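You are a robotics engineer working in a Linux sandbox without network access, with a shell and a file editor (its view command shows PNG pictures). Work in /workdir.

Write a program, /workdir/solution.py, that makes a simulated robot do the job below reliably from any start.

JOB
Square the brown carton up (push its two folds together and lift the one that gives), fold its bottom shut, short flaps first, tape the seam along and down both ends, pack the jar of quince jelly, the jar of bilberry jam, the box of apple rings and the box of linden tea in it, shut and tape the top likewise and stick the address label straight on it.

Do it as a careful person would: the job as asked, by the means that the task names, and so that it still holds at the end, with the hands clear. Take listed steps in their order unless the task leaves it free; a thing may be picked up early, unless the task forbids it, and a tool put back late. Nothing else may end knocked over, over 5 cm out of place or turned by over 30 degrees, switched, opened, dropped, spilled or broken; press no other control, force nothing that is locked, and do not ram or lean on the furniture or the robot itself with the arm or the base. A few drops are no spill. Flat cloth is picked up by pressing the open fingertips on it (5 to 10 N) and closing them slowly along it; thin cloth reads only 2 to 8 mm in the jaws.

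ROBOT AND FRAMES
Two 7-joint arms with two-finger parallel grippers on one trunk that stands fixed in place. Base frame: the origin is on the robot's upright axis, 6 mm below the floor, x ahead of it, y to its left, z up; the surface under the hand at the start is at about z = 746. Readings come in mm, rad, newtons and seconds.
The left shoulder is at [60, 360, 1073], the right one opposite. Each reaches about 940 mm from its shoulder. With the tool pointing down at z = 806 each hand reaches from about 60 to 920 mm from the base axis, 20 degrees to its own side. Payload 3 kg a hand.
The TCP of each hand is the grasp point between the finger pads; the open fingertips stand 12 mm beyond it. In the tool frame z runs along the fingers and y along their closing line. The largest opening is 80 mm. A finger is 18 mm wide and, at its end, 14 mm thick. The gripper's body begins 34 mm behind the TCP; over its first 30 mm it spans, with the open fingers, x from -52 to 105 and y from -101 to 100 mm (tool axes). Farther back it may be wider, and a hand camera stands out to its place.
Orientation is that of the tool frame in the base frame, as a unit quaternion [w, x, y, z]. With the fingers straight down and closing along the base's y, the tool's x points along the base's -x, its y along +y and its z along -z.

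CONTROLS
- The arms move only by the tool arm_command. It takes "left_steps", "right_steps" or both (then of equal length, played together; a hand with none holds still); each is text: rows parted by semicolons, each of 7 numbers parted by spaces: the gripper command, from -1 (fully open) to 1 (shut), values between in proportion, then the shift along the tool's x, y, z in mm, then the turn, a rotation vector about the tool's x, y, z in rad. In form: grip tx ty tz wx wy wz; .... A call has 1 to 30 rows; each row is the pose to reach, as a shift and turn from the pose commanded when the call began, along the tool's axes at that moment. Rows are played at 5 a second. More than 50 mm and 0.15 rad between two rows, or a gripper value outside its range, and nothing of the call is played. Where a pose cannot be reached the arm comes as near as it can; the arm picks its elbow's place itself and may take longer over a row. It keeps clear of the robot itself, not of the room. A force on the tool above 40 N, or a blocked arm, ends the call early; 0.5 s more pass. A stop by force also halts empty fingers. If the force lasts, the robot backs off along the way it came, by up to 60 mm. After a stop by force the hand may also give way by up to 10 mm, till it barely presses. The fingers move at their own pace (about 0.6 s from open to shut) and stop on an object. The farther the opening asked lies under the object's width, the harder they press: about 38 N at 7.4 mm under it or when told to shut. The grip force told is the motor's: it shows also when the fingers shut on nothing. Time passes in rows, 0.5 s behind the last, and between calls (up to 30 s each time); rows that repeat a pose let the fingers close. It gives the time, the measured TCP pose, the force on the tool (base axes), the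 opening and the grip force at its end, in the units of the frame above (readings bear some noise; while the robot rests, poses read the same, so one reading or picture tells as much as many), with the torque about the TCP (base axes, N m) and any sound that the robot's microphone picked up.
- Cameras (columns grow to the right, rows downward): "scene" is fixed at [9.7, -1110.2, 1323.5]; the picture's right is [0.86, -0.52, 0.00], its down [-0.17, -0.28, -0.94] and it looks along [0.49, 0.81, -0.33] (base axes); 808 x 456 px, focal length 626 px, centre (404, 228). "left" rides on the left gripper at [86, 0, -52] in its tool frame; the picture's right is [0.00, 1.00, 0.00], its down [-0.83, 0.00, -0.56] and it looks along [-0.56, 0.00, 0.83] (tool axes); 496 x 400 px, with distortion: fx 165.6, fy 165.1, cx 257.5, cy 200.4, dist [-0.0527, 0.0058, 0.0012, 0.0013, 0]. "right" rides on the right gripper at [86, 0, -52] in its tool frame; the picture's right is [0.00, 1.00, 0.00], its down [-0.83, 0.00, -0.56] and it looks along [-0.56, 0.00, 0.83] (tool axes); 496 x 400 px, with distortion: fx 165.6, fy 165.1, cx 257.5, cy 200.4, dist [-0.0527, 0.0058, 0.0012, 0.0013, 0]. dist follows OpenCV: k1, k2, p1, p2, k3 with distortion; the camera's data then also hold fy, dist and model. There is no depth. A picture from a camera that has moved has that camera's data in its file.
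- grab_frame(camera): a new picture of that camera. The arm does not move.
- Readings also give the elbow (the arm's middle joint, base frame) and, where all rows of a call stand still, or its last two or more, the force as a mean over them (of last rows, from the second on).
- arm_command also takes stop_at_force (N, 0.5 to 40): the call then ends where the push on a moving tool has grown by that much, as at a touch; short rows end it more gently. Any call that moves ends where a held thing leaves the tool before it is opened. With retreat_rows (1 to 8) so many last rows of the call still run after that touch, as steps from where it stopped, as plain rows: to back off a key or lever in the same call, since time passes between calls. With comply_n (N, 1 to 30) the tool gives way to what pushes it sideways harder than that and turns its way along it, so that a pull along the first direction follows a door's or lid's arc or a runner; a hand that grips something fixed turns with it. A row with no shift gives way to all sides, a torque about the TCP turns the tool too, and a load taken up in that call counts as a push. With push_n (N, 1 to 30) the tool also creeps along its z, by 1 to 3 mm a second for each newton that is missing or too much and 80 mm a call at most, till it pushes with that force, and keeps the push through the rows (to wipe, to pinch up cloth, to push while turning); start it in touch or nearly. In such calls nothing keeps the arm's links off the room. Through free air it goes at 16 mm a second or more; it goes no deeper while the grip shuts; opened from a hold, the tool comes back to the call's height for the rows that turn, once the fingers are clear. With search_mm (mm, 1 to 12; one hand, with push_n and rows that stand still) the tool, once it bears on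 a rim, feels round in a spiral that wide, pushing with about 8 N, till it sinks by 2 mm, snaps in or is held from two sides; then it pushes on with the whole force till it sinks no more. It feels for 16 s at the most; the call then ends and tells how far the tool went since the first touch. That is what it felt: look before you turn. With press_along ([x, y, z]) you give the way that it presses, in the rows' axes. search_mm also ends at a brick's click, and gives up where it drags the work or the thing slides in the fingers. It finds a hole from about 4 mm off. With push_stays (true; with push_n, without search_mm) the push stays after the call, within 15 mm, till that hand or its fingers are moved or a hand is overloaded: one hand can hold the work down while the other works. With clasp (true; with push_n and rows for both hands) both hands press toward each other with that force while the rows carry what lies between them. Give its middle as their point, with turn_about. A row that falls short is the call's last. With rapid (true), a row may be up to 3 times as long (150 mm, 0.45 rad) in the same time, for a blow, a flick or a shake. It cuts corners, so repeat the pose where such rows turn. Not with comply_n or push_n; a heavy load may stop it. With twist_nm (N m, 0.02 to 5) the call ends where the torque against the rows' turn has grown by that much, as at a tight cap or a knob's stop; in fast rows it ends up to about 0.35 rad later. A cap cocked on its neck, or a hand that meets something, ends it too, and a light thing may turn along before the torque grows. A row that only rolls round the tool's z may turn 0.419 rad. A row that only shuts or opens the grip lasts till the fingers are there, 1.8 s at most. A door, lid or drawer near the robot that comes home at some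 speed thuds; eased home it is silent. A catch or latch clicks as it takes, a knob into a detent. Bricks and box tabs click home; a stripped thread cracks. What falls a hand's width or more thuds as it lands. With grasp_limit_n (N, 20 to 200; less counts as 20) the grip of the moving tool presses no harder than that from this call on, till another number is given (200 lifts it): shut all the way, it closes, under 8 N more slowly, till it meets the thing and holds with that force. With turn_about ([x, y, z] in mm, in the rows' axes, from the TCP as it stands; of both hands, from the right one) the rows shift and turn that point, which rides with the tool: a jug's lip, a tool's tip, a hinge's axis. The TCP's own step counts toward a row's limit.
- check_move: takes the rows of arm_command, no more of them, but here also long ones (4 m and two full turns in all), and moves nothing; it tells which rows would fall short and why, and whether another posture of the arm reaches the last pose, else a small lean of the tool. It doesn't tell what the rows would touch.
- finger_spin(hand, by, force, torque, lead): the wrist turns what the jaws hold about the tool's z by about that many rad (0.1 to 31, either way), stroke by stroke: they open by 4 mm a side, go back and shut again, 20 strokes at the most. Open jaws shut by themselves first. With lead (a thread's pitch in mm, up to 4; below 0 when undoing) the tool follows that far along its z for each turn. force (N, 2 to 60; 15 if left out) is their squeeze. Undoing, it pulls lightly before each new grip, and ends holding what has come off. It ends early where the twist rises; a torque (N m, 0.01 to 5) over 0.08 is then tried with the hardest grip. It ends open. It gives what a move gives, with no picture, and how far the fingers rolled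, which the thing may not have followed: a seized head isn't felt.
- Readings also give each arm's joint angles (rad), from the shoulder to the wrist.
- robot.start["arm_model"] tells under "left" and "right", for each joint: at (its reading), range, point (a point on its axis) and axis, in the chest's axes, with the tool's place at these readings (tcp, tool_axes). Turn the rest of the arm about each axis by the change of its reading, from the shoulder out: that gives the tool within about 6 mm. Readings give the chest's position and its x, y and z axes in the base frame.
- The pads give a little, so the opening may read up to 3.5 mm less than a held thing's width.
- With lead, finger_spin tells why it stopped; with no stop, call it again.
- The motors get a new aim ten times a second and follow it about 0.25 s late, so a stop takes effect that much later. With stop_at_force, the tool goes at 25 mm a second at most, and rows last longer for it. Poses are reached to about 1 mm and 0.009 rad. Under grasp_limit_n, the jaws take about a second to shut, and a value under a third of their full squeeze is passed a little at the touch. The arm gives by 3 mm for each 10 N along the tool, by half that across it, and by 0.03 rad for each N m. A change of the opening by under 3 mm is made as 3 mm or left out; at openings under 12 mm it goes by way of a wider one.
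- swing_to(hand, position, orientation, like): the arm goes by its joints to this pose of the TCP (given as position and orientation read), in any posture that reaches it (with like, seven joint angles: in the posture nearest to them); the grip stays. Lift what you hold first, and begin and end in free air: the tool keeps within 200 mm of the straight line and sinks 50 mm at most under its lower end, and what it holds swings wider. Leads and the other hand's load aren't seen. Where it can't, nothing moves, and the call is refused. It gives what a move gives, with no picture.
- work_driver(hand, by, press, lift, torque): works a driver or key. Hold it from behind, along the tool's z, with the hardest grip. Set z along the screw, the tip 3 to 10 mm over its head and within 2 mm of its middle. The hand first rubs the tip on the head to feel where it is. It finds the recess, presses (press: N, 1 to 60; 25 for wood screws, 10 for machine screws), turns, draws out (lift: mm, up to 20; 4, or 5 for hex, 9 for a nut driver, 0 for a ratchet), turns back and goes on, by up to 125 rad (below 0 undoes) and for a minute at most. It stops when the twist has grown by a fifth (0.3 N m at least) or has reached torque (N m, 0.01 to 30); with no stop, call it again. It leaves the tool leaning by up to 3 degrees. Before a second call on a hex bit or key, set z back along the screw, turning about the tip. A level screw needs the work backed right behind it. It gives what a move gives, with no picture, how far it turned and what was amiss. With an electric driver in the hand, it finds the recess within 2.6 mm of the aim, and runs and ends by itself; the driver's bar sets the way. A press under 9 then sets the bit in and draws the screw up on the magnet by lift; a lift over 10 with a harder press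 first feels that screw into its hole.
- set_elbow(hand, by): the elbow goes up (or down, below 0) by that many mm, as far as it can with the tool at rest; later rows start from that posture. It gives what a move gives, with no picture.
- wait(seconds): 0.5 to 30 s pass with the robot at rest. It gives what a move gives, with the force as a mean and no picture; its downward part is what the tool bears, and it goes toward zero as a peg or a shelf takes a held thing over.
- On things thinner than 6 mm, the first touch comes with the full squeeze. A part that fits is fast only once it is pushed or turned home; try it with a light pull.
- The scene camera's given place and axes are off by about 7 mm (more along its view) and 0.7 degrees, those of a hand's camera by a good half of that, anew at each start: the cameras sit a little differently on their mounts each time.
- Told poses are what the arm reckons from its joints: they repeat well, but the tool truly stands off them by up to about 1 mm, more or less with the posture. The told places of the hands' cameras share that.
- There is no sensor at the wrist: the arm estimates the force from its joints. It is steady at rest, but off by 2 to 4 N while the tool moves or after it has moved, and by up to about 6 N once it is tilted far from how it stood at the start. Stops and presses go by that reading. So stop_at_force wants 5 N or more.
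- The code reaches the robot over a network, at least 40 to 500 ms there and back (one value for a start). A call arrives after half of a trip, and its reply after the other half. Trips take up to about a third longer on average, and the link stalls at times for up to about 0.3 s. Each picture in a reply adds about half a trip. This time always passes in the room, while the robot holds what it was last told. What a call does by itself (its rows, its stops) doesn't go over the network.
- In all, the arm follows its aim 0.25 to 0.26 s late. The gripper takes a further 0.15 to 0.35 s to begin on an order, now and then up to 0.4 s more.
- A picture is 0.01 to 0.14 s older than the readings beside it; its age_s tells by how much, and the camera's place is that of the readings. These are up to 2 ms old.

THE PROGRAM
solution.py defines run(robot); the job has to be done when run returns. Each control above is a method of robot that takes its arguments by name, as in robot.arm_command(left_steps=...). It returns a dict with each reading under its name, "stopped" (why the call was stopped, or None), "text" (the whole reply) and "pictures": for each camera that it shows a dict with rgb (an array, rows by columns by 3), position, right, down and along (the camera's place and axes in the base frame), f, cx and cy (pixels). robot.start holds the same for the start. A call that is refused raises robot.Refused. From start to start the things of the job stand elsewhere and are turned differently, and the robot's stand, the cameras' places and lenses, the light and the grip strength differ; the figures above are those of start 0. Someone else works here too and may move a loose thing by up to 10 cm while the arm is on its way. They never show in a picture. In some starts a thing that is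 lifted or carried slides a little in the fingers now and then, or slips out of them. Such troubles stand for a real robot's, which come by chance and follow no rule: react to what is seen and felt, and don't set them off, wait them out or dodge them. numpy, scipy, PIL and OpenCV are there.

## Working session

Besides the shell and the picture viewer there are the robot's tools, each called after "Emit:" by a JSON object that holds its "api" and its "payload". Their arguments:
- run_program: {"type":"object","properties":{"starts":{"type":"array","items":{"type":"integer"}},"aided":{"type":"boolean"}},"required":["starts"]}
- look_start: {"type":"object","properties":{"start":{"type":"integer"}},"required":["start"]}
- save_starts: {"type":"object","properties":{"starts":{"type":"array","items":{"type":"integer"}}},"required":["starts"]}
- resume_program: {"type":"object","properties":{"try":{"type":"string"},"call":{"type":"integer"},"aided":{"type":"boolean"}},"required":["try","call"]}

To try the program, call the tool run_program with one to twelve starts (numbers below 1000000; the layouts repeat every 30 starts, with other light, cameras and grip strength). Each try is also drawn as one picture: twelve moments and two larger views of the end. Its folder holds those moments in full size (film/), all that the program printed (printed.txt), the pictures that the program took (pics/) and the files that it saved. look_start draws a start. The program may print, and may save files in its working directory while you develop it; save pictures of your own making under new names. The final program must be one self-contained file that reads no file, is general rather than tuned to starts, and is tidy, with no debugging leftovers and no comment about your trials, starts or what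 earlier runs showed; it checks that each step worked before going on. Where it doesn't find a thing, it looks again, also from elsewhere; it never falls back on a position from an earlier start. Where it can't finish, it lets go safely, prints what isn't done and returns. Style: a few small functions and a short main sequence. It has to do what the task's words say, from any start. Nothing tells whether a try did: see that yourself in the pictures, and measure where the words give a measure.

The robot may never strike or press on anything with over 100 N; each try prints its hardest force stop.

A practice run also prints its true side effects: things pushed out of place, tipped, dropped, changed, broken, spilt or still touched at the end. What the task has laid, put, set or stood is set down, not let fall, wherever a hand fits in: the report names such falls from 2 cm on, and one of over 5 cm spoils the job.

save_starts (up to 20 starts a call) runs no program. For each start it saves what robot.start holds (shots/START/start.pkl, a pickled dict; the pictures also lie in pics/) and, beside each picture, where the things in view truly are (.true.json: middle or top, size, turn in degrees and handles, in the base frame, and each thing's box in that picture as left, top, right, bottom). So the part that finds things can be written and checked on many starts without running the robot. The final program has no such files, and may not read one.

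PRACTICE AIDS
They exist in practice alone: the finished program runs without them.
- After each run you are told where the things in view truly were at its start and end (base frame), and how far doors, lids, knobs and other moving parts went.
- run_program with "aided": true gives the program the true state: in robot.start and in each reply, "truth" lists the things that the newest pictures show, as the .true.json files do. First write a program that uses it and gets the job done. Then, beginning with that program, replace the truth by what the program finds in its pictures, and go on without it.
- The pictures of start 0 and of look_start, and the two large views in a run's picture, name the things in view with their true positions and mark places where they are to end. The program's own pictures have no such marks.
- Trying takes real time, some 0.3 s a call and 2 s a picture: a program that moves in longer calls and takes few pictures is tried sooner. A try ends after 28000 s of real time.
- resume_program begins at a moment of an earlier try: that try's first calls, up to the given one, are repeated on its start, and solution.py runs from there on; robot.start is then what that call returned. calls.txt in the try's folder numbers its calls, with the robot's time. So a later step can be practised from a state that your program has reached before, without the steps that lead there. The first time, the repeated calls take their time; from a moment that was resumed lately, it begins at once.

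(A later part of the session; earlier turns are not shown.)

```bash
cd /workdir && wc -l src/*.py && cat src/a_geo.py src/b_shapes.py src/c_vision.py src/d_arms.py
```

```text
   86 src/a_geo.py
   72 src/b_shapes.py
  185 src/c_vision.py
  138 src/d_arms.py
  141 src/e_bench.py
   79 src/f_poses.py
  168 src/g_plan.py
  166 src/h_carton.py
  114 src/i_tape.py
   59 src/j_pack.py
   80 src/k_label.py
    3 src/z_main.py
 1291 total
"""Erect a flat carton, tape its bottom, pack it, tape its top and label it.

Lengths are in mm, angles in degrees, and poses are 4 x 4 matrices in the base frame.
"""
import itertools

import cv2
import numpy as np
from numpy.linalg import inv, norm
from scipy.optimize import least_squares
from scipy.spatial import ConvexHull, KDTree
from scipy.spatial.transform import Rotation

# ------------------------------------------------------------------ geometry

X, Y, Z = np.eye(3)
SIDE = {'left': 1, 'right': -1}


def sin(deg):
    return np.sin(np.radians(deg))


def cos(deg):
    return np.cos(np.radians(deg))


def wrap(deg, period=360):
    return (deg + period / 2) % period - period / 2


def shift(x=0.0, y=0.0, z=0.0):
    pose = np.eye(4)
    pose[:3, 3] = x, y, z
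    return pose


def turn(axis, deg):
    pose = np.eye(4)
    pose[:3, :3] = Rotation.from_rotvec(np.radians(deg) * np.asarray(axis)).as_matrix()
    return pose


def level(x, y, z, yaw):
    """An upright frame at a point."""
    return shift(x, y, z) @ turn(Z, yaw)


def above(pose, height):
    return shift(z=height) @ pose


def yaw_of(pose):
    return np.degrees(np.arctan2(pose[1, 0], pose[0, 0]))


def apply(pose, points):
    return np.asarray(points, float) @ pose[:3, :3].T + pose[:3, 3]


def step(start, end):
    """The shift and the rotation vector (rad) from one pose to another, in the axes of the first."""
    change = inv(start) @ end
    return change[:3, 3], Rotation.from_matrix(change[:3, :3]).as_rotvec()


def between(start, end, part):
    move, spin = step(start, end)
    return start @ shift(*move * part) @ turn(spin, np.degrees(part))


def apart(a, b, lever=100):
    """How far two poses differ, with a turn counted at the given lever."""
    move, spin = step(a, b)
    return norm(move) + lever * norm(spin)


def grid(*axes):
    """All combinations of the given coordinates, one point a row."""
    return np.array(list(itertools.product(*axes)), float)


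def disc(x, y, radius, *heights):
    return np.array([(x + radius * cos(a), y + radius * sin(a), z) for z in heights for a in range(0, 360, 15)])


# ------------------------------------------------------------------ what things look like

# log(R/G), log(G/B) and log brightness, relative to the gripper's white shell
COLOURS = {'table': (-.21, -.15, -.45), 'card': (.23, .41, -.45), 'gold': (.18, .85, -.3), 'white': (0, .03, .1),
           'green': (-.2, .42, -.35), 'black': (-.05, -.04, -1.3), 'blue': (-.48, -.44, -.6), 'tape': (.42, .74, -.5)}
BROWN = ('card', 'tape')

HALF_LENGTH, HALF_WIDTH, WALL, FLAP, CARD = 120, 85, 101, 86.5, 4
BOTTOM_RIM, TOP_RIM = FLAP + WALL, CARD + WALL  # heights of the upper hinges, with the bottom up or the top up


class Part:
    """A convex piece of a thing, in a frame that stands on the table."""

    def __init__(self, colours, corners):
        self.colours, self.corners = colours, corners
        self.faces = np.unique(ConvexHull(corners).equations.round(3), axis=0)

    def distance(self, points):
        return (points @ self.faces[:, :3].T + self.faces[:, 3]).max(-1)


def block(colours, depth, width, low, high):
    return Part(colours, grid((-depth / 2, depth / 2), (-width / 2, width / 2), (low, high)))


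def jar(lid):
    return [Part((), disc(0, 0, 26, 0, 50)), Part((lid,), disc(0, 0, 22, 52, 62))]


def box(colours, depth, width, height):
    return [block(colours, depth, width, 0, height), block(('white',), .76 * depth, .66 * width, height - 1, height)]


def skewed(part, across, angle):
    """The carton's shape where it stands out of square by an angle."""
    lever = (part.corners - part.corners.mean(0)) @ across
    return [Part(part.colours, part.corners - np.outer(lever, Y) * sin(angle))]


SHAPES = {
    'apple rings': box(('green',), 85, 52, 40),
    'linden tea': box(('gold', 'card'), 75, 48, 36),
    'quince jelly': jar('gold'),
    'bilberry jam': jar('white'),
    'feeder': [Part(('black',), grid((-33, 85), (-60, 60), (0, 72))), block(('white',), 114, 76, 74, 75)],
    'tape gun': [Part(('blue',), grid((-153, -20), (-27.5, -5.5), (14, 44))), Part(BROWN, disc(38, 9.5, 53, 5, 53)),
                 Part(('blue',), disc(38, 9.5, 37, 53, 55)), Part(('black', *BROWN), disc(142.5, -51.5, 11, 4, 54))],
    'leaflet': [Part(('white',), np.vstack([grid((0, 3), (-210, 210), (0,)), grid((182,), (-210, 210), (265,))]))],
}
FLAT = [Part(BROWN, np.vstack([grid((-134, 134), (202,), (0, 8)), grid((-137, 137), (33, -205.5), (0, 13))]))]
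TUBE = [skewed(block(BROWN, 274, 246, 0, 178), Z, angle) for angle in range(0, 16, 3)]
ON_FLAPS = [skewed(block(BROWN, 177, 244, 0, 273), X, angle) for angle in range(0, 16, 3)]
BOTTOM_UP = skewed(block(BROWN, 177, 246, 0, BOTTOM_RIM + 1), X, 2)
OPEN = skewed(block(BROWN, 177, 246, 0, 189), X, -2)
TOP_UP = skewed(block(BROWN, 177, 246, 0, TOP_RIM + 1), X, -2)
LABEL = [block(('white',), 114, 76, -1, 0)]
GUN_ON_EDGE = [Part(part.colours, apply(turn(X, -90), part.corners)) for part in SHAPES['tape gun']]
LEAFLET_FOOT = [Part(('white',), grid((0, 30), (-210, 210), (0, 1)))]
FORMS = [TUBE, ON_FLAPS]
BOXES, JARS = ('apple rings', 'linden tea'), ('quince jelly', 'bilberry jam')
GOODS, FIXED = BOXES + JARS, ('feeder', 'tape gun', 'leaflet')


def hand_parts(gap):
    """The corners of the fingers, the body, the camera and the wrist, in the tool's frame."""
    fingers = [np.vstack([grid((-9, 9), (s * gap / 2, s * (gap / 2 + 14)), (12,)),
                          grid((-11, 11), (s * gap / 2, s * (gap / 2 + 26)), (-14, -34))]) for s in (1, -1)]
    return fingers + [grid((-32, 32), (-101, 101), (-34, -100)), grid((-52, -32), (-35, 35), (-40, -100)),
                      grid((66, 105), (-20, 20), (-34, -72)), grid((-50, 50), (-50, 50), (-100, -260))]


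# ------------------------------------------------------------------ pictures

CAMERA = shift(86, 0, -52) @ turn(Y, -34.17) @ turn(Z, 90)


class View:
    """A picture from a hand, with the true place of its camera."""

    def __init__(self, hand, picture, gap, mount):
        self.hand, self.rgb = hand, np.ascontiguousarray(picture['rgb'], np.uint8)
        self.pose = shift(*picture['position'])
        axes = np.column_stack([picture[axis] for axis in ('right', 'down', 'along')])
        self.pose[:3, :3] = Rotation.from_matrix(axes).as_matrix()
        self.pose = self.pose @ mount
        self.lens = np.array([[picture['f'], 0, picture['cx']], [0, picture.get('fy', picture['f']), picture['cy']],
                              [0, 0, 1]])
        self.dist = np.array(picture.get('dist', np.zeros(5)), float)
        own = np.zeros(self.rgb.shape[:2], np.uint8)
        shell = int(self.pixels(apply(inv(CAMERA), (26, 0, -34)))[1])
        own[shell:] = 1
        for finger in hand_parts(gap)[:2]:
            cv2.fillConvexPoly(own, cv2.convexHull(self.pixels(apply(inv(CAMERA), finger)).astype(np.int32)), 1)
        self.free = 1 - cv2.dilate(own, np.ones((17, 17))).astype(np.float32)
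        self.smooth = cv2.GaussianBlur(self.rgb.astype(np.float32), (0, 0), .6) + 2
        red, green, blue = np.log(self.smooth / np.median(self.smooth[-40:, 100:-100], (0, 1))).transpose(2, 0, 1)
        tint = np.dstack([red - green, green - blue, (red + green + blue) / 3])
        self.kind = np.argmin([norm((tint - c) * (1, .7, .15), axis=2) for c in COLOURS.values()], 0)

    def mask(self, colours):
        return np.isin(self.kind, [list(COLOURS).index(c) for c in colours]) * self.free

    def pixels(self, local):
        """Where points given in the camera's frame show; far outside the picture if they don't."""
        k1, k2, p1, p2, k3 = self.dist
        x, y = (local[..., i] / np.maximum(local[..., 2], 1e-3) for i in (0, 1))
        r2 = x * x + y * y
        gain = 1 + r2 * (k1 + r2 * (k2 + r2 * k3))
        bent = np.stack([x * gain + 2 * p1 * x * y + p2 * (r2 + 2 * x * x),
                         y * gain + 2 * p2 * x * y + p1 * (r2 + 2 * y * y)], -1)
        return np.where(r2[..., None] < 6, bent * self.lens.diagonal()[:2] + self.lens[:2, 2], -99)

    def project(self, points):
        return self.pixels(apply(inv(self.pose), points))

    def features(self):
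        """Unit rays to the picture's key points, and their descriptors."""
        grey = cv2.resize(cv2.cvtColor(self.rgb, cv2.COLOR_RGB2GRAY), None, fx=2, fy=2, interpolation=cv2.INTER_CUBIC)
        free = cv2.resize(self.free.astype(np.uint8), grey.shape[::-1])
        keys, words = cv2.SIFT_create(1500, 3, .012, 10, 1.6, True).detectAndCompute(grey, free)
        spots = (np.array([[key.pt] for key in keys]) - .5) / 2
        rays = cv2.undistortPointsIter(spots, self.lens, self.dist, None, None, (3, 50, 1e-9))[:, 0]
        rays = np.column_stack([rays, np.ones(len(rays))])
        return rays / norm(rays, axis=1)[:, None], np.sqrt(words / words.sum(1)[:, None])


def sample(image, pixels):
    return cv2.remap(image, pixels.astype(np.float32), None, cv2.INTER_LINEAR)


def share(views, colours, points):
    """For a 2-D array of points, the share of the views in which each has one of the colours."""
    hits, seen = 0, 1e-6
    for view in views:
        pixels = view.project(points)
        sight = view.pose[:3, 3] - points
        weight = (300 / norm(sight, axis=-1)) ** 4
        hits = hits + weight * sample(view.mask(colours), pixels)
        seen = seen + weight * sample(view.free, pixels)
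    return hits / seen


def matched_rays(views):
    """Pairs of rays to the same spot: both views' numbers and both rays."""
    features = [view.features() for view in views]
    for i, j in itertools.combinations(range(len(views)), 2):
        (rays_i, words_i), (rays_j, words_j) = features[i], features[j]
        other = inv(views[i].pose) @ views[j].pose
        if norm(other[:3, 3]) > 40:
            planes = np.cross(other[:3, 3], rays_i)
            planes /= norm(planes, axis=1)[:, None]
            alike = words_i @ words_j.T * (abs(planes @ other[:3, :3] @ rays_j.T) < .05)
            second, best = np.partition(alike, -2)[:, -2:].T
            mate = alike.argmax(1)
            sure = (alike.argmax(0)[mate] == np.arange(len(mate))) & (best > .92) & (1 - best < .6 * (1 - second))
            yield from ((i, j, rays_i[k], rays_j[mate[k]]) for k in np.flatnonzero(sure))


def calibrate(views):
    """How each camera sits off its told place: the offsets that make matched rays meet."""
    first, second, rays_a, rays_b = map(np.array, zip(*matched_rays(views)))

    def mounts(offsets):
        return {hand: shift(*o[:3]) @ turn(o[3:], .1) for hand, o in zip(SIDE, offsets.reshape(2, 6))}

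    def misses(offsets):
        mount = mounts(offsets)
        poses = np.array([view.pose @ mount[view.hand] for view in views])
        a = np.einsum('nij,nj->ni', poses[first, :3, :3], rays_a)
        b = np.einsum('nij,nj->ni', poses[second, :3, :3], rays_b)
        base = poses[second, :3, 3] - poses[first, :3, 3]
        scale = np.hypot(norm(np.cross(base, a), axis=1), norm(np.cross(base, b), axis=1))
        return np.append(600 * (np.cross(a, b) * base).sum(1) / scale, offsets / 4)

    found = np.zeros(12)
    for scale in (5, 1.5):
        found = least_squares(misses, found, loss='cauchy', f_scale=scale).x
    return mounts(found)


def stencil(parts, index, yaw, cell):
    """A kernel that answers to a part seen from above: its colour inside, other colours around it."""
    size = int(max(norm(part.corners[:, :2], axis=1).max() for part in parts) / cell) + 6
    inside = np.zeros((2 * size + 1,) * 2, np.uint8)
    for k, part in enumerate(parts[index:]):
        corners = apply(turn(Z, yaw), part.corners)[:, 1::-1] / cell + size
        cv2.fillConvexPoly(inside, cv2.convexHull(corners.round().astype(np.int32)), int(k == 0))
    around = cv2.dilate(inside, np.ones((9, 9))) - cv2.dilate(inside, np.ones((3, 3)))
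    return inside / inside.sum() - around / around.sum()


def scan(parts, views, centre, reach, allowed, cell=4):
    """The best rough pose of a shape within reach of a point on the table, and its score (0 to 1)."""
    axes = [np.arange(c - r, c + r, cell) for c, r in zip(centre, reach)]
    floor = np.dstack([*np.meshgrid(*axes, indexing='ij'), np.full([len(axis) for axis in axes], centre[2])])

    def layer(part):
        top = part.corners[:, 2].max()
        heights = (top,) if len(parts) > 1 else (0, min(top, WALL))
        return np.float32(np.min([share(views, part.colours, floor + Z * height) for height in heights], 0))
    layers = {k: layer(part) for k, part in enumerate(parts) if part.colours}
    inside, best = allowed(floor), (-1, None)
    for yaw in range(-180, 180, 4):
        score = inside * np.mean([cv2.filter2D(layer, -1, stencil(parts, k, yaw, cell), borderType=cv2.BORDER_CONSTANT)
                                  for k, layer in layers.items()], 0)
        if score.max() > best[0]:
            best = score.max(), level(*floor.reshape(-1, 3)[score.argmax()], yaw)
    return best[::-1]


def outline(view, part, pose):
    """Points along a part's outline as the view sees it, their pixels and the outward normals there."""
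    local = apply(inv(view.pose) @ pose, part.corners)
    hull = cv2.convexHull((local[:, :2] / np.maximum(local[:, 2:], 1)).astype(np.float32), returnPoints=False)
    ring = part.corners[hull[:, 0]]
    sides = np.roll(ring, -1, 0) - ring
    ends = np.cumsum(norm(sides, axis=1))
    way = np.arange(.5, 80) / 80 * ends[-1]
    side = np.searchsorted(ends, way)
    ahead = sides[side] / norm(sides[side], axis=1)[:, None]
    points = ring[side] + sides[side] - ahead * (ends[side] - way)[:, None]
    pixels = view.project(apply(pose, points))
    normals = (view.project(apply(pose, points + ahead)) - pixels)[:, ::-1] * (1, -1)
    shown = (sample(view.free, pixels[None])[0] > .99) & (local[:, 2].min() > 1)
    return points[shown], pixels[shown], normals[shown] / norm(normals[shown], axis=1)[:, None]


def edges(view, part, pose, reach):
    """For each outline point: its pixels per unit of x, y, z and yaw, and how far out the part's edge really lies."""
    points, pixels, normals = outline(view, part, pose)
    if not len(points):
        return np.zeros((0, 5))
    offsets = np.arange(-reach - 2.5, reach + 2.6, .25)
    line = pixels[:, None] + offsets[:, None] * normals[:, None]
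    rgb, within, free = (sample(image, line) for image in (view.smooth, view.mask(part.colours), view.free))
    strength = norm(rgb[:, 13:-7] - rgb[:, 7:-13], axis=2) * within[:, :-20] * (free - within)[:, 20:]
    strength *= 1 - .4 * (offsets[10:-10] / reach) ** 2
    miss = np.where(strength.max(1) > 5, offsets[10:-10][strength.argmax(1)], np.nan)
    rates = [((view.project(apply(pose @ level(*unit), points)) - pixels) * normals).sum(1) for unit in np.eye(4)]
    return np.column_stack([*rates, miss])


def fit(parts, views, pose, free_height=False):
    """Lay a shape's outline on the edges in the views. Gives the pose and the share of the outline that fits."""
    held = np.diag([.02, .02, .02 if free_height else 1e6, .02])
    for reach in (12, 8, 5, 5):
        found = np.vstack([edges(view, part, pose, reach) for view in views for part in parts if part.colours])
        rates, miss = np.hsplit(found[np.isfinite(found[:, 4])], [4])
        change = np.zeros((4, 1))
        for slack in np.geomspace(reach / 2, .7, 12):
            weights = 1 / (1 + ((miss - rates @ change) / slack) ** 2) ** 2
            change = np.linalg.solve(rates.T @ (weights * rates) + held, rates.T @ (weights * miss))
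        pose = pose @ level(*change[:, 0])
    return pose, np.sum(abs(miss - rates @ change) < 1.5) / max(len(found), 30)


# ------------------------------------------------------------------ the arms

DOWN = turn(Y, 180)
HOME_JOINTS = [0.1, 0, 0, 2.3, 0, 1.0, 0.1]


class Failed(Exception):
    """A step did not work."""


class Slipped(Failed):
    """What was held has left the fingers."""


def aim(hand, lean=0, twist=0, pitch=0):
    """Fingers down, then: pitch lifts the camera, twist swings it outward, lean lays the wrist outward."""
    return turn(X, -SIDE[hand] * lean) @ turn(Z, -SIDE[hand] * twist) @ turn(Y, pitch) @ DOWN


def tips(point, orientation, x=0, y=0):
    """The tool pose that puts a spot of the fingertips' plane on a point."""
    return shift(*point) @ orientation @ shift(-x, -y, -12)


def both(pose_of, *args, frame=np.eye(4)):
    return {hand: frame @ pose_of(hand, *args) for hand in SIDE}


def moved(change, poses):
    return {hand: change @ pose for hand, pose in poses.items()}


def twist_of(hand, pose):
    """A pose's twist, within the turn that the wrist can make."""
    _, _, z, w = Rotation.from_matrix((pose @ DOWN)[:3, :3]).as_quat()
    return wrap(-SIDE[hand] * 2 * np.degrees(np.arctan2(z, w)) - 45) + 45


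def strain(hand, pose):
    """Zero where a hand that points down is at ease; it grows toward the ends of the reach and of the wrist."""
    x, y = pose[0, 3] - 60, SIDE[hand] * pose[1, 3] - 360
    wrist = twist_of(hand, pose) + np.degrees(np.arctan2(y, x)) - 45
    return max(0, abs(wrist) - 135) + max(0, abs(np.hypot(x, y) - 530) - 200)


def eased(hand, pose):
    """A hand that points down close to its shoulder is tilted about the TCP, so that the elbow need not fold fully."""
    for _ in range(3 if pose[2, 2] < -.8 else 0):
        x, y, z = apply(pose, (0, 0, -207)) - (60, SIDE[hand] * 360, 1073)
        cramped = max(0, 228 - np.hypot(np.hypot(x, y) - 88, z))
        pose = pose @ turn(np.array([-y, x, 0]) / np.hypot(x, y) @ pose[:3, :3], cramped / 3.6)
    return pose


class Arms:
    """Moves both hands through poses in the base frame."""

    def __init__(self, robot):
        self.robot, self.reply, self.heard = robot, robot.start, ''
        self.aimed = both(self.pose)
        self.opening = dict.fromkeys(SIDE, 80)

    def pose(self, hand):
        pose = shift(*self.reply[hand + '_position'])
        pose[:3, :3] = Rotation.from_quat(np.roll(self.reply[hand + '_orientation'], -1)).as_matrix()
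        return pose

    def gap(self, hand):
        return self.reply[hand + '_finger_gap']

    def call(self, control, **arguments):
        try:
            self.reply = getattr(self.robot, control)(**arguments)
        except self.robot.Refused as refusal:
            raise Failed(str(refusal))
        text, stopped = self.reply['text'], self.reply['stopped']
        self.heard += ' '.join(line for line in text.splitlines() if 'heard' in line)
        if stopped or 'out of reach' in text and control != 'set_elbow':
            self.aimed = both(self.pose)
            raise (Slipped if 'left the tool' in str(stopped) else Failed)(stopped or 'a pose was out of reach')

    def row(self, hand, pose):
        numbers = [1 - self.opening[hand] / 40, *np.concatenate(step(self.aimed[hand], pose))]
        return ' '.join(f'{number:.5f}' for number in numbers)

    def move(self, *waypoints, speed=220, spin=40, **options):
        """Go through waypoints, each a dict of poses by hand, at speed (mm/s) and spin (deg/s) at the most."""
        rows = [{hand: self.aimed[hand] for waypoint in waypoints for hand in waypoint}]
        for waypoint in waypoints:
            start, end = rows[-1], {**rows[-1], **waypoint}
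            steps = [step(start[hand], end[hand]) for hand in start]
            count = int(5 * max(max(norm(way) / speed, np.degrees(norm(angle)) / spin) for way, angle in steps)) + 1
            rows += [{hand: eased(hand, between(start[hand], end[hand], (i + 1) / count)) for hand in start}
                     for i in range(count)]
        rows.append(rows[-1])
        for first in range(1, len(rows), 30):
            batch = rows[first:first + 30]
            steps = {hand + '_steps': '; '.join(self.row(hand, row[hand]) for row in batch) for hand in batch[0]}
            self.call('arm_command', **steps, **options)
            self.aimed.update(batch[-1])

    def lead(self, hand, *poses, **options):
        self.move(*({hand: pose} for pose in poses), **options)

    def grip(self, hands, gap, limit=200):
        self.opening.update(dict.fromkeys(hands, gap))
        self.move(*[{hand: self.aimed[hand] for hand in hands}] * 3, grasp_limit_n=limit)

    def swing(self, hand, pose):
        orientation = np.roll(Rotation.from_matrix(pose[:3, :3]).as_quat(), 1)
        self.call('swing_to', hand=hand, position=pose[:3, 3].tolist(), orientation=orientation.tolist(),
                  like=HOME_JOINTS)
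        self.aimed[hand] = pose

    def travel(self, goals, height):
        """Rise to a height, cross over with the wrists turning the way that they can, and come down to the goals."""
        def high(poses):
            return {hand: above(poses[hand], max(0, height - poses[hand][2, 3])) for hand in goals}
        start, end, middle = high(self.aimed), high(goals), {}
        for hand in goals:
            middle[hand] = between(start[hand], end[hand], .5)
            twists = twist_of(hand, start[hand]), twist_of(hand, end[hand])
            if np.ptp(twists) > 140:
                middle[hand] = shift(*middle[hand][:3, 3]) @ aim(hand, twist=np.mean(twists))
        self.move(start, middle, end, goals)

    def bear(self, hands, direction, depth, point=(0, 0, 12), slack=12):
        """Creep along a direction till each hand is held back by depth: a light, springy press."""
        gone = 0
        while gone < depth + slack:
            missing = {hand: depth - apply(self.aimed[hand] - self.pose(hand), point) @ direction for hand in hands}
            if max(map(abs, missing.values())) < .8:
                return {hand: self.aimed[hand] for hand in hands}
            self.move({hand: shift(*direction * missing[hand]) @ self.aimed[hand] for hand in hands}, speed=15)
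            gone += max(map(abs, missing.values()))
        raise Failed('there was nothing to press on')
```

```bash
cd /workdir && cat src/e_bench.py src/f_poses.py src/g_plan.py
```

```text
# ------------------------------------------------------------------ the table and what stands on it

# Places of the left hand's camera (x, y, z), with the hand's twist and pitch; the right hand mirrors them.
SURVEY = [(500, 190, 1150, 0, -9), (420, 200, 1150, 0, -48), (500, 450, 1150, 0, -19),
          (560, 420, 1150, 90, -24), (640, 330, 1150, 170, -19), (600, 230, 1150, 90, 0)]


class Bench:
    """What is known of the table and the things on it."""

    def __init__(self, robot):
        self.arms = Arms(robot)
        self.mounts = dict.fromkeys(SIDE, np.eye(4))
        self.shapes = {**SHAPES, 'carton': FLAT}
        self.at, self.spots, self.hand_for = {}, {}, {'feeder': 'left', 'tape gun': 'right'}
        self.top = self.table = self.gun_rest = None

    def look(self, hands=SIDE):
        return [View(hand, self.arms.robot.grab_frame(camera=hand)['pictures'][hand], self.arms.gap(hand),
                     self.mounts[hand]) for hand in hands]

    def look_around(self):
        views = []
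        for x, y, z, twist, pitch in SURVEY:
            self.arms.move({hand: shift(x, side * y, z) @ aim(hand, 0, twist, pitch) @ shift(*-CAMERA[:3, 3])
                            for hand, side in SIDE.items()})
            views += self.look()
        return views

    def travel(self, goals, height=330):
        self.arms.travel(goals, self.top + height)

    def home(self, hands=SIDE, out=290):
        """Take the hands up and aside, into an easy posture."""
        height = max(330, size_of(self, 'carton')[2] + 170)
        goals = {hand: shift(470, SIDE[hand] * out, self.top + height) @ DOWN for hand in hands}
        self.travel(goals, height)
        for hand in hands:
            self.arms.swing(hand, goals[hand])

    def inset(self, points):
        """How far points lie inside the table's edge."""
        return -self.table.distance(points * (1, 1, 0))

    def room(self, points, names):
        """The distance of each point from the nearest of the named things."""
        return np.min([part.distance(apply(inv(self.at[name]), points))
                       for name in names for part in self.shapes[name]], 0)

    def search(self, name, views, near=None, free_height=False):
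        """Find a thing near a pose, or anywhere on the table. Gives its pose and how well it fits."""
        centre, reach = ((650, 0), (520, 820)) if near is None else (near[:2, 3], (360, 360))
        rough = LEAFLET_FOOT if name == 'leaflet' else self.shapes[name]
        pose, _ = scan(rough, views, (*centre, self.top), reach, lambda points: self.inset(points) > 0)
        facing = 0 if near is None else yaw_of(near)
        if name not in ('tape gun', 'feeder'):
            pose = level(*pose[:3, 3], facing + wrap(yaw_of(pose) - facing, 180))
        return fit(self.shapes[name], views, pose, free_height)

    def forms(self, name):
        """The shapes that a thing may have now."""
        return next((forms for forms in FORMS if self.shapes[name] in forms), [self.shapes[name]])

    def in_place(self, name, views, pose=None, within=15):
        """Whether the views show a thing about where it was; if so, its pose and form are brought up to date."""
        expected = self.at[name] if pose is None else pose
        pose, quality, form = max(((*fit(form, views, expected), form) for form in self.forms(name)),
                                  key=lambda found: found[1])
        if quality < .38 or apart(pose, expected, 0) > within:
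            return False
        self.at[name], self.shapes[name] = pose, form
        return True

    def unmoved(self, name):
        """A quick check that tolerates a poor view and changes nothing."""
        pose, quality = fit(self.shapes[name], self.look(), self.at[name])
        return quality > .25 and apart(pose, self.at[name], 0) < 10

    def locate(self, name):
        """Find a thing with the hands out of the way, looking from more places if need be."""
        views = []
        for look in (self.look, self.look_around):
            self.home()
            views += [view for view in look() if self.hand_for.get(name, view.hand) == view.hand]
            if (self.in_place(name, views, within=25)
                    or self.in_place(name, views, self.search(name, views, self.at[name])[0], 25)):
                return self.at[name]
        raise Failed(f'the {name} is not to be seen')

    def approach(self, name, hover, height=330):
        """Bring hands to hover(), a dict of poses, and follow the thing if it has been moved meanwhile."""
        for _ in range(3):
            self.travel(hover(), height)
            if self.in_place(name, self.look(hover())):
                return self.at[name]
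            self.locate(name)
        raise Failed(f'the {name} is not where it seems to be')


def find_table(bench, views):
    """The table's rough height is where the views agree on its colour."""
    plane = grid(range(100, 1300, 8), range(-900, 900, 8), (0,)).reshape(150, -1, 3)
    shares = {z: share(views, ('table',), plane + Z * z) for z in range(690, 800, 6)}
    bench.top = min(shares, key=lambda z: np.sum(shares[z] * (1 - shares[z])))
    patches = cv2.connectedComponents(np.uint8(shares[bench.top] > .7))[1]
    large = (np.bincount(patches.ravel()) > 800)[patches] & (patches > 0)
    corners = cv2.boxPoints(cv2.minAreaRect(plane[large][:, :2].astype(np.float32)))
    bench.table = Part((), np.array([(x, y, z) for x, y in corners for z in (-1e3, 1e3)]))


def slots_on_left(flat, views):
    """Whether the dark slots between the flaps lie left of the flat carton's middle."""
    def brightness(side):
        lines = grid([*range(-120, -60, 5), *range(65, 125, 5)], side * np.arange(22, 46), (12,)).reshape(24, 24, 3)
        pixels = [view.project(apply(flat, lines)) for view in views]
        across = sum(sample(view.smooth[..., 0], spots).mean(0) for view, spots in zip(views, pixels)
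                     if sample(view.free, spots).min() > .99)
        return np.min(across) / (np.max(across) + 1)
    return brightness(1) < brightness(-1)


def survey(bench):
    """Calibrate the hands' cameras, and find the table and everything on it."""
    bench.mounts = dict.fromkeys(SIDE, np.eye(4))
    views = bench.look() + bench.look_around()
    bench.mounts = calibrate(views)
    for view in views:
        view.pose = view.pose @ bench.mounts[view.hand]
    find_table(bench, views)
    rough = {name: bench.search(name, views, free_height=True)[0] for name in bench.shapes}
    bench.top = np.median([rough[name][2, 3] for name in (*GOODS, 'feeder', 'tape gun')]) - .5
    for name, pose in rough.items():
        bench.at[name], quality = fit(bench.shapes[name], views, above(pose, bench.top - pose[2, 3]))
        if quality < .35:
            raise Failed(f'the {name} is not to be seen')
    if not slots_on_left(bench.at['carton'], views):
        bench.at['carton'] = bench.at['carton'] @ turn(Z, 180)
    for pair in (BOXES, JARS):
        bench.hand_for.update(zip(sorted(pair, key=lambda name: -bench.at[name][1, 3]), SIDE))


# ------------------------------------------------------------------ hand poses at the carton
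# The carton's frame stands on the table under its middle, with y along its length.

FLAT_TO_TUBE = shift(y=HALF_WIDTH)
GUN_GRIP = shift(-30, -17, 25) @ turn(Y, -15) @ DOWN
ROLLER = np.array([142.5, -51.5, 29])
LABEL_PLACE = level(40, 0, TOP_RIM + CARD, -90)


def fold_push(hand, angle, depth=0):
    """The fingertips' edge in the notch of a fold, with the short walls at an angle. The left fold stays down."""
    if hand == 'left':
        lean = np.interp(angle, (20, 50, 92), (12, 15, 38))
        height = 18 * sin(lean) + np.interp(lean, (12, 26, 38), (0, 2.5, 8.5))
        return tips((0, HALF_LENGTH + CARD * sin(angle) - depth * cos(angle), height), aim(hand, lean, 90), -9)
    radius = 2 * HALF_WIDTH - depth
    return tips((0, -HALF_LENGTH - radius * cos(angle), CARD + radius * sin(angle)), aim(hand, 6, 90), -9)


def fold_side(hand):
    """The same fingertips on the table, just outside the flat carton's fold."""
    return shift(0, SIDE[hand] * 12, -8 * (hand == 'right')) @ fold_push(hand, 2)


def flap_tuck(angle):
    """The left fingertips on the lying carton's left bottom flap."""
    point = -46.5 - 55 * cos(angle) - CARD * sin(angle), HALF_LENGTH - 55 * sin(angle) + CARD * cos(angle), 103
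    return tips(point, turn(Z, angle / 2) @ aim('left', 80, -90))


def clasp(hand, height, roll, off=0):
    """Open fingertips on an end wall, rolled about the carton's length, with the wrist raised."""
    tilt = 14 * cos(roll)
    point = 0, SIDE[hand] * (HALF_LENGTH + off + 7 * abs(sin(tilt))), 0
    return shift(z=height) @ turn(Y, roll) @ tips(point, aim(hand, 90 - tilt, -90))


def on_flap(hinge, angle, radius):
    """Distance from the carton's middle and height over the hinge of a spot on a flap's outer face."""
    return hinge - radius * sin(angle) + CARD * cos(angle), radius * cos(angle) + CARD * sin(angle)


def edge_press(end, angle, depth):
    """The shut left fingers on the free edge of a short flap."""
    along, height = on_flap(HALF_LENGTH - 2 * cos(angle), angle, FLAP - 2 * sin(angle))
    return tips((5, end * along, height - CARD - depth), aim('left', pitch=22), -9)


def short_press(hand, angle):
    """The open left hand from above, or the right one from the side, on its short flap."""
    if hand == 'left':
        along, height = on_flap(HALF_LENGTH, angle, 78)
        return tips((5, along, height - CARD), aim(hand, pitch=22), -9, 42)
    along, height = on_flap(HALF_LENGTH - 5, min(angle + 5, 88), 30)
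    return tips((-87, -along, height - CARD), aim(hand, 80, -90), -9)


def long_pinch(hand, angle, off=0):
    """A hand from the side round the end of a long flap: the right has the near one, the left the far one."""
    pose = shift(-HALF_WIDTH) @ turn(Y, angle) @ shift(-2, -110 - off, 72) @ aim('right', 80, -90)
    return turn(Z, 90 + 90 * SIDE[hand]) @ pose


def long_press(hand, angle, rise=0):
    """Shut fingers from above on the same long flap."""
    across, height = on_flap(HALF_WIDTH, angle, 68)
    return turn(Z, 90 + 90 * SIDE[hand]) @ tips((-across, -85, height + rise), aim('right', 15, 90), 9, -12)


def label_pinch(lean):
    """The left hand from the side round a corner of the label, in the label's frame."""
    return tips((-48, 22, 0), aim('left', lean))


def gun_at(along, height, pitch, grip=GUN_GRIP):
    """The right hand with the gun's roller over the seam (along x), the gun's nose pitched down."""
    return shift(along, 0, height) @ turn(Y, pitch) @ turn(X, 90) @ shift(*-ROLLER) @ grip


# ------------------------------------------------------------------ where to work


def filled(corners, spacing):
    """Points that fill the box round some corners."""
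    return grid(*(np.linspace(low, high, int((high - low) / spacing) + 2)
                  for low, high in zip(corners.min(0), corners.max(0))))


def hand_cloud(poses, gap=80, spacing=35):
    points = np.vstack([filled(part, spacing) for part in hand_parts(gap)])
    return np.vstack([apply(pose, points) for pose in poses])


def thinned(*clouds):
    points = np.vstack(clouds)
    return points[np.unique((points / 30).round(), axis=0, return_index=True)[1]]


def spaces():
    """The space that each part of the work takes up, as points in the carton's frame."""
    squaring = [*both(fold_side).values(), fold_push('left', 92), flap_tuck(80), *both(clasp, 105, -45, 25).values()]
    folding = [pose for poses in (both(clasp, 104, -180, 25), both(clasp, 86, 0, 25),
                                  both(long_pinch, 70, frame=shift(z=WALL))) for pose in poses.values()]
    taping = [shift(z=109) @ gun_at(*place) for place in ((150, -50, 100), (-127, -55, 12), (-160, -55, 60))]
    gun = apply(inv(GUN_GRIP), np.vstack([part.corners for part in SHAPES['tape gun']]))
    standing = np.vstack([disc(0, 0, radius, 10, 100) for radius in (50, 100, 152)])
    return {'squaring': thinned(apply(inv(FLAT_TO_TUBE), filled(FLAT[0].corners, 30)), hand_cloud(squaring)),
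            'folding': thinned(standing, hand_cloud(folding)),
            'taping': thinned(standing, *(apply(pose, gun) for pose in taping), hand_cloud(taping),
                              hand_cloud([turn(Z, 90) @ above(LABEL_PLACE, 18) @ label_pinch(68)]))}


def choose_spot(bench, space, xs, ys, yaws, ideal):
    """The pose near the ideal one that keeps a space clear of what stays put, with the carton well on the table."""
    def cost(place):
        spot = level(*place[:2], bench.top, place[2])
        room = bench.room(apply(spot, space), FIXED).min()
        tight = max(0, 25 - room) + 3 * max(0, 8 - room) + 2 * max(0, 115 - bench.inset(spot[:3, 3]))
        return tight + norm((place - ideal) * (1, 1, 6)) / 12
    x, y, yaw = min(grid(xs, ys, yaws), key=cost)
    return level(x, y, bench.top, yaw)


def slide_path(bench, start, goal):
    """Poses that take the flat carton to a goal, by the way that keeps it farthest from what stays put."""
    sheet = filled(FLAT[0].corners, 30)[::2]
    spin = wrap(yaw_of(goal) - yaw_of(start))

    def path(x, y, part):
        via = shift(x, y) @ start @ turn(Z, part * spin)
        return [between(a, b, t) for a, b in ((start, via), (via, goal)) for t in np.linspace(1 / 6, 1, 6)]

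    def cost(poses):
        room = bench.room(np.array([apply(pose, sheet) for pose in poses]), FIXED).min(1)
        middles = np.array([start, *poses])[:, :3, 3]
        return (np.sum(np.maximum(0, 20 - room) ** 2) + np.sum(np.maximum(0, 100 - bench.inset(middles)) ** 2)
                + norm(np.diff(middles, axis=0), axis=1).sum())
    return min((path(*via) for via in grid(range(-120, 81, 40), range(-120, 121, 40), (0, .5))), key=cost)


def plan(bench):
    """Choose where to square, fold and tape the carton. Gives the points that have to be clear for that."""
    space = spaces()
    ranges = {'squaring': (range(440, 631, 15), range(-50, 141, 15), range(-24, 25, 6), (530, 50, 0)),
              'folding': (range(440, 601, 10), range(-90, 61, 10), (0,), (510, 0, 0)),
              'taping': (range(440, 551, 10), range(40, 101, 10), (2,), (510, 70, 2))}
    bench.spots = {work: choose_spot(bench, space[work], *ranges[work]) for work in space}
    start = bench.at['carton']
    path = [start] + slide_path(bench, start, bench.spots['squaring'] @ inv(FLAT_TO_TUBE))
    return np.vstack([apply(bench.spots[work], space[work]) for work in space]
                     + [thinned(*(apply(pose, filled(FLAT[0].corners, 30)) for pose in path))])


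# ------------------------------------------------------------------ carrying the goods


def size_of(bench, name):
    return np.ptp(np.vstack([part.corners for part in bench.shapes[name]]), axis=0)


def grip_cost(bench, name, hand, pose):
    """Zero for a grip that is easy to reach and leaves room to every other thing."""
    points = hand_cloud([pose, above(pose, 60)], size_of(bench, name)[1] + 16, 20)
    room = bench.room(points, set(bench.at) - {name}).min()
    return strain(hand, pose) + max(0, 15 - room) + 5 * max(0, 4 - room)


def choose_grip(bench, name, hand):
    """The best grip from above: on a jar's lid or across a box."""
    yaws = range(0, 360, 180 if name in BOXES else 15)
    grips = [bench.at[name] @ level(0, 0, size_of(bench, name)[2] - 5, yaw) @ DOWN for yaw in yaws]
    return min(grips, key=lambda grip: grip_cost(bench, name, hand, grip) + abs(twist_of(hand, grip) - 20) / 90)


def take(bench, name, choose, width, limit, run_up=0):
    """Grip a thing at the pose that choose() gives, after a level run-up. Gives the thing's pose in the hand."""
    arms, hand = bench.arms, bench.hand_for[name]
    for _ in range(3):
        arms.opening[hand] = 80
        bench.approach(name, lambda: {hand: above(choose(), 85)})
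        grip = choose()
        start = shift(*-run_up * bench.at[name][:3, 0]) @ grip
        arms.opening[hand] = min(80, width + 20)
        if apart(above(grip, 85), arms.aimed[hand]) > 40:
            bench.travel({hand: above(grip, 85)}, 200)
        arms.lead(hand, above(start, 40), start, speed=90)
        if run_up:
            arms.grip([hand], width + 8)
            arms.lead(hand, grip, speed=25)
        arms.grip([hand], 0, limit)
        if abs(arms.gap(hand) - width) < 5:
            return inv(grip) @ bench.at[name]
        arms.grip([hand], min(80, width + 30))
        bench.locate(name)
    raise Failed(f'the {name} could not be gripped')


def carry(bench, name, deliver):
    """Pick up one of the goods and let deliver(hand, held) put it down; fetch it again if it slips."""
    hand = bench.hand_for[name]
    for _ in range(4):
        width = size_of(bench, name)[1] if name in BOXES else 44
        held = take(bench, name, lambda: choose_grip(bench, name, hand), width, 20)
        try:
            return deliver(hand, held)
        except Slipped:
            fallen = bench.arms.pose(hand) @ held
            bench.at[name] = level(*fallen[:2, 3], bench.top, yaw_of(fallen))
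            bench.arms.opening[hand] = 80
            bench.locate(name)
    raise Failed(f'the {name} keeps slipping')


def parking_grip(bench, name, hand, held, busy):
    """The hand's pose that sets a held thing down near by, on the table and out of the way."""
    start = bench.at[name]
    places = grid(range(280, 960, 20), SIDE[hand] * np.arange(0, 700, 20), (bench.top,))
    others = bench.room(places + Z * 10, set(bench.at) - {name, 'carton'})
    cost = (4 * np.maximum(0, 80 - KDTree(busy).query(places + Z * 45)[0]) + np.maximum(0, 85 - others)
            + 4 * np.maximum(0, 40 - bench.inset(places)) + norm(places - start[:3, 3], axis=1) / 30)
    options = [(cost[i] + abs(spin) / 40, level(*places[i], yaw_of(start) + spin) @ inv(held))
               for i in np.argsort(cost)[:60] for spin in range(-90, 91, 30)]
    return min(options, key=lambda option: option[0] + 2 * grip_cost(bench, name, hand, option[1]))[1]


def park(bench, name, busy):
    def deliver(hand, held):
        goal = parking_grip(bench, name, hand, held, busy)
        bench.travel({hand: above(goal, 15)}, 330)
        bench.arms.lead(hand, goal, speed=25)
        bench.arms.grip([hand], bench.arms.gap(hand) + 20)
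        bench.arms.lead(hand, above(goal, 75))
        bench.at[name] = goal @ held
        if not bench.in_place(name, bench.look([hand])):
            bench.locate(name)
    carry(bench, name, deliver)


def make_room(bench):
    """Set aside the goods that stand where the work is to be done."""
    busy = plan(bench)
    for name in sorted(GOODS, key=lambda name: -size_of(bench, name)[2]):
        if bench.room(busy, [name]).min() < 18:
            bench.home()
            park(bench, name, busy)
```

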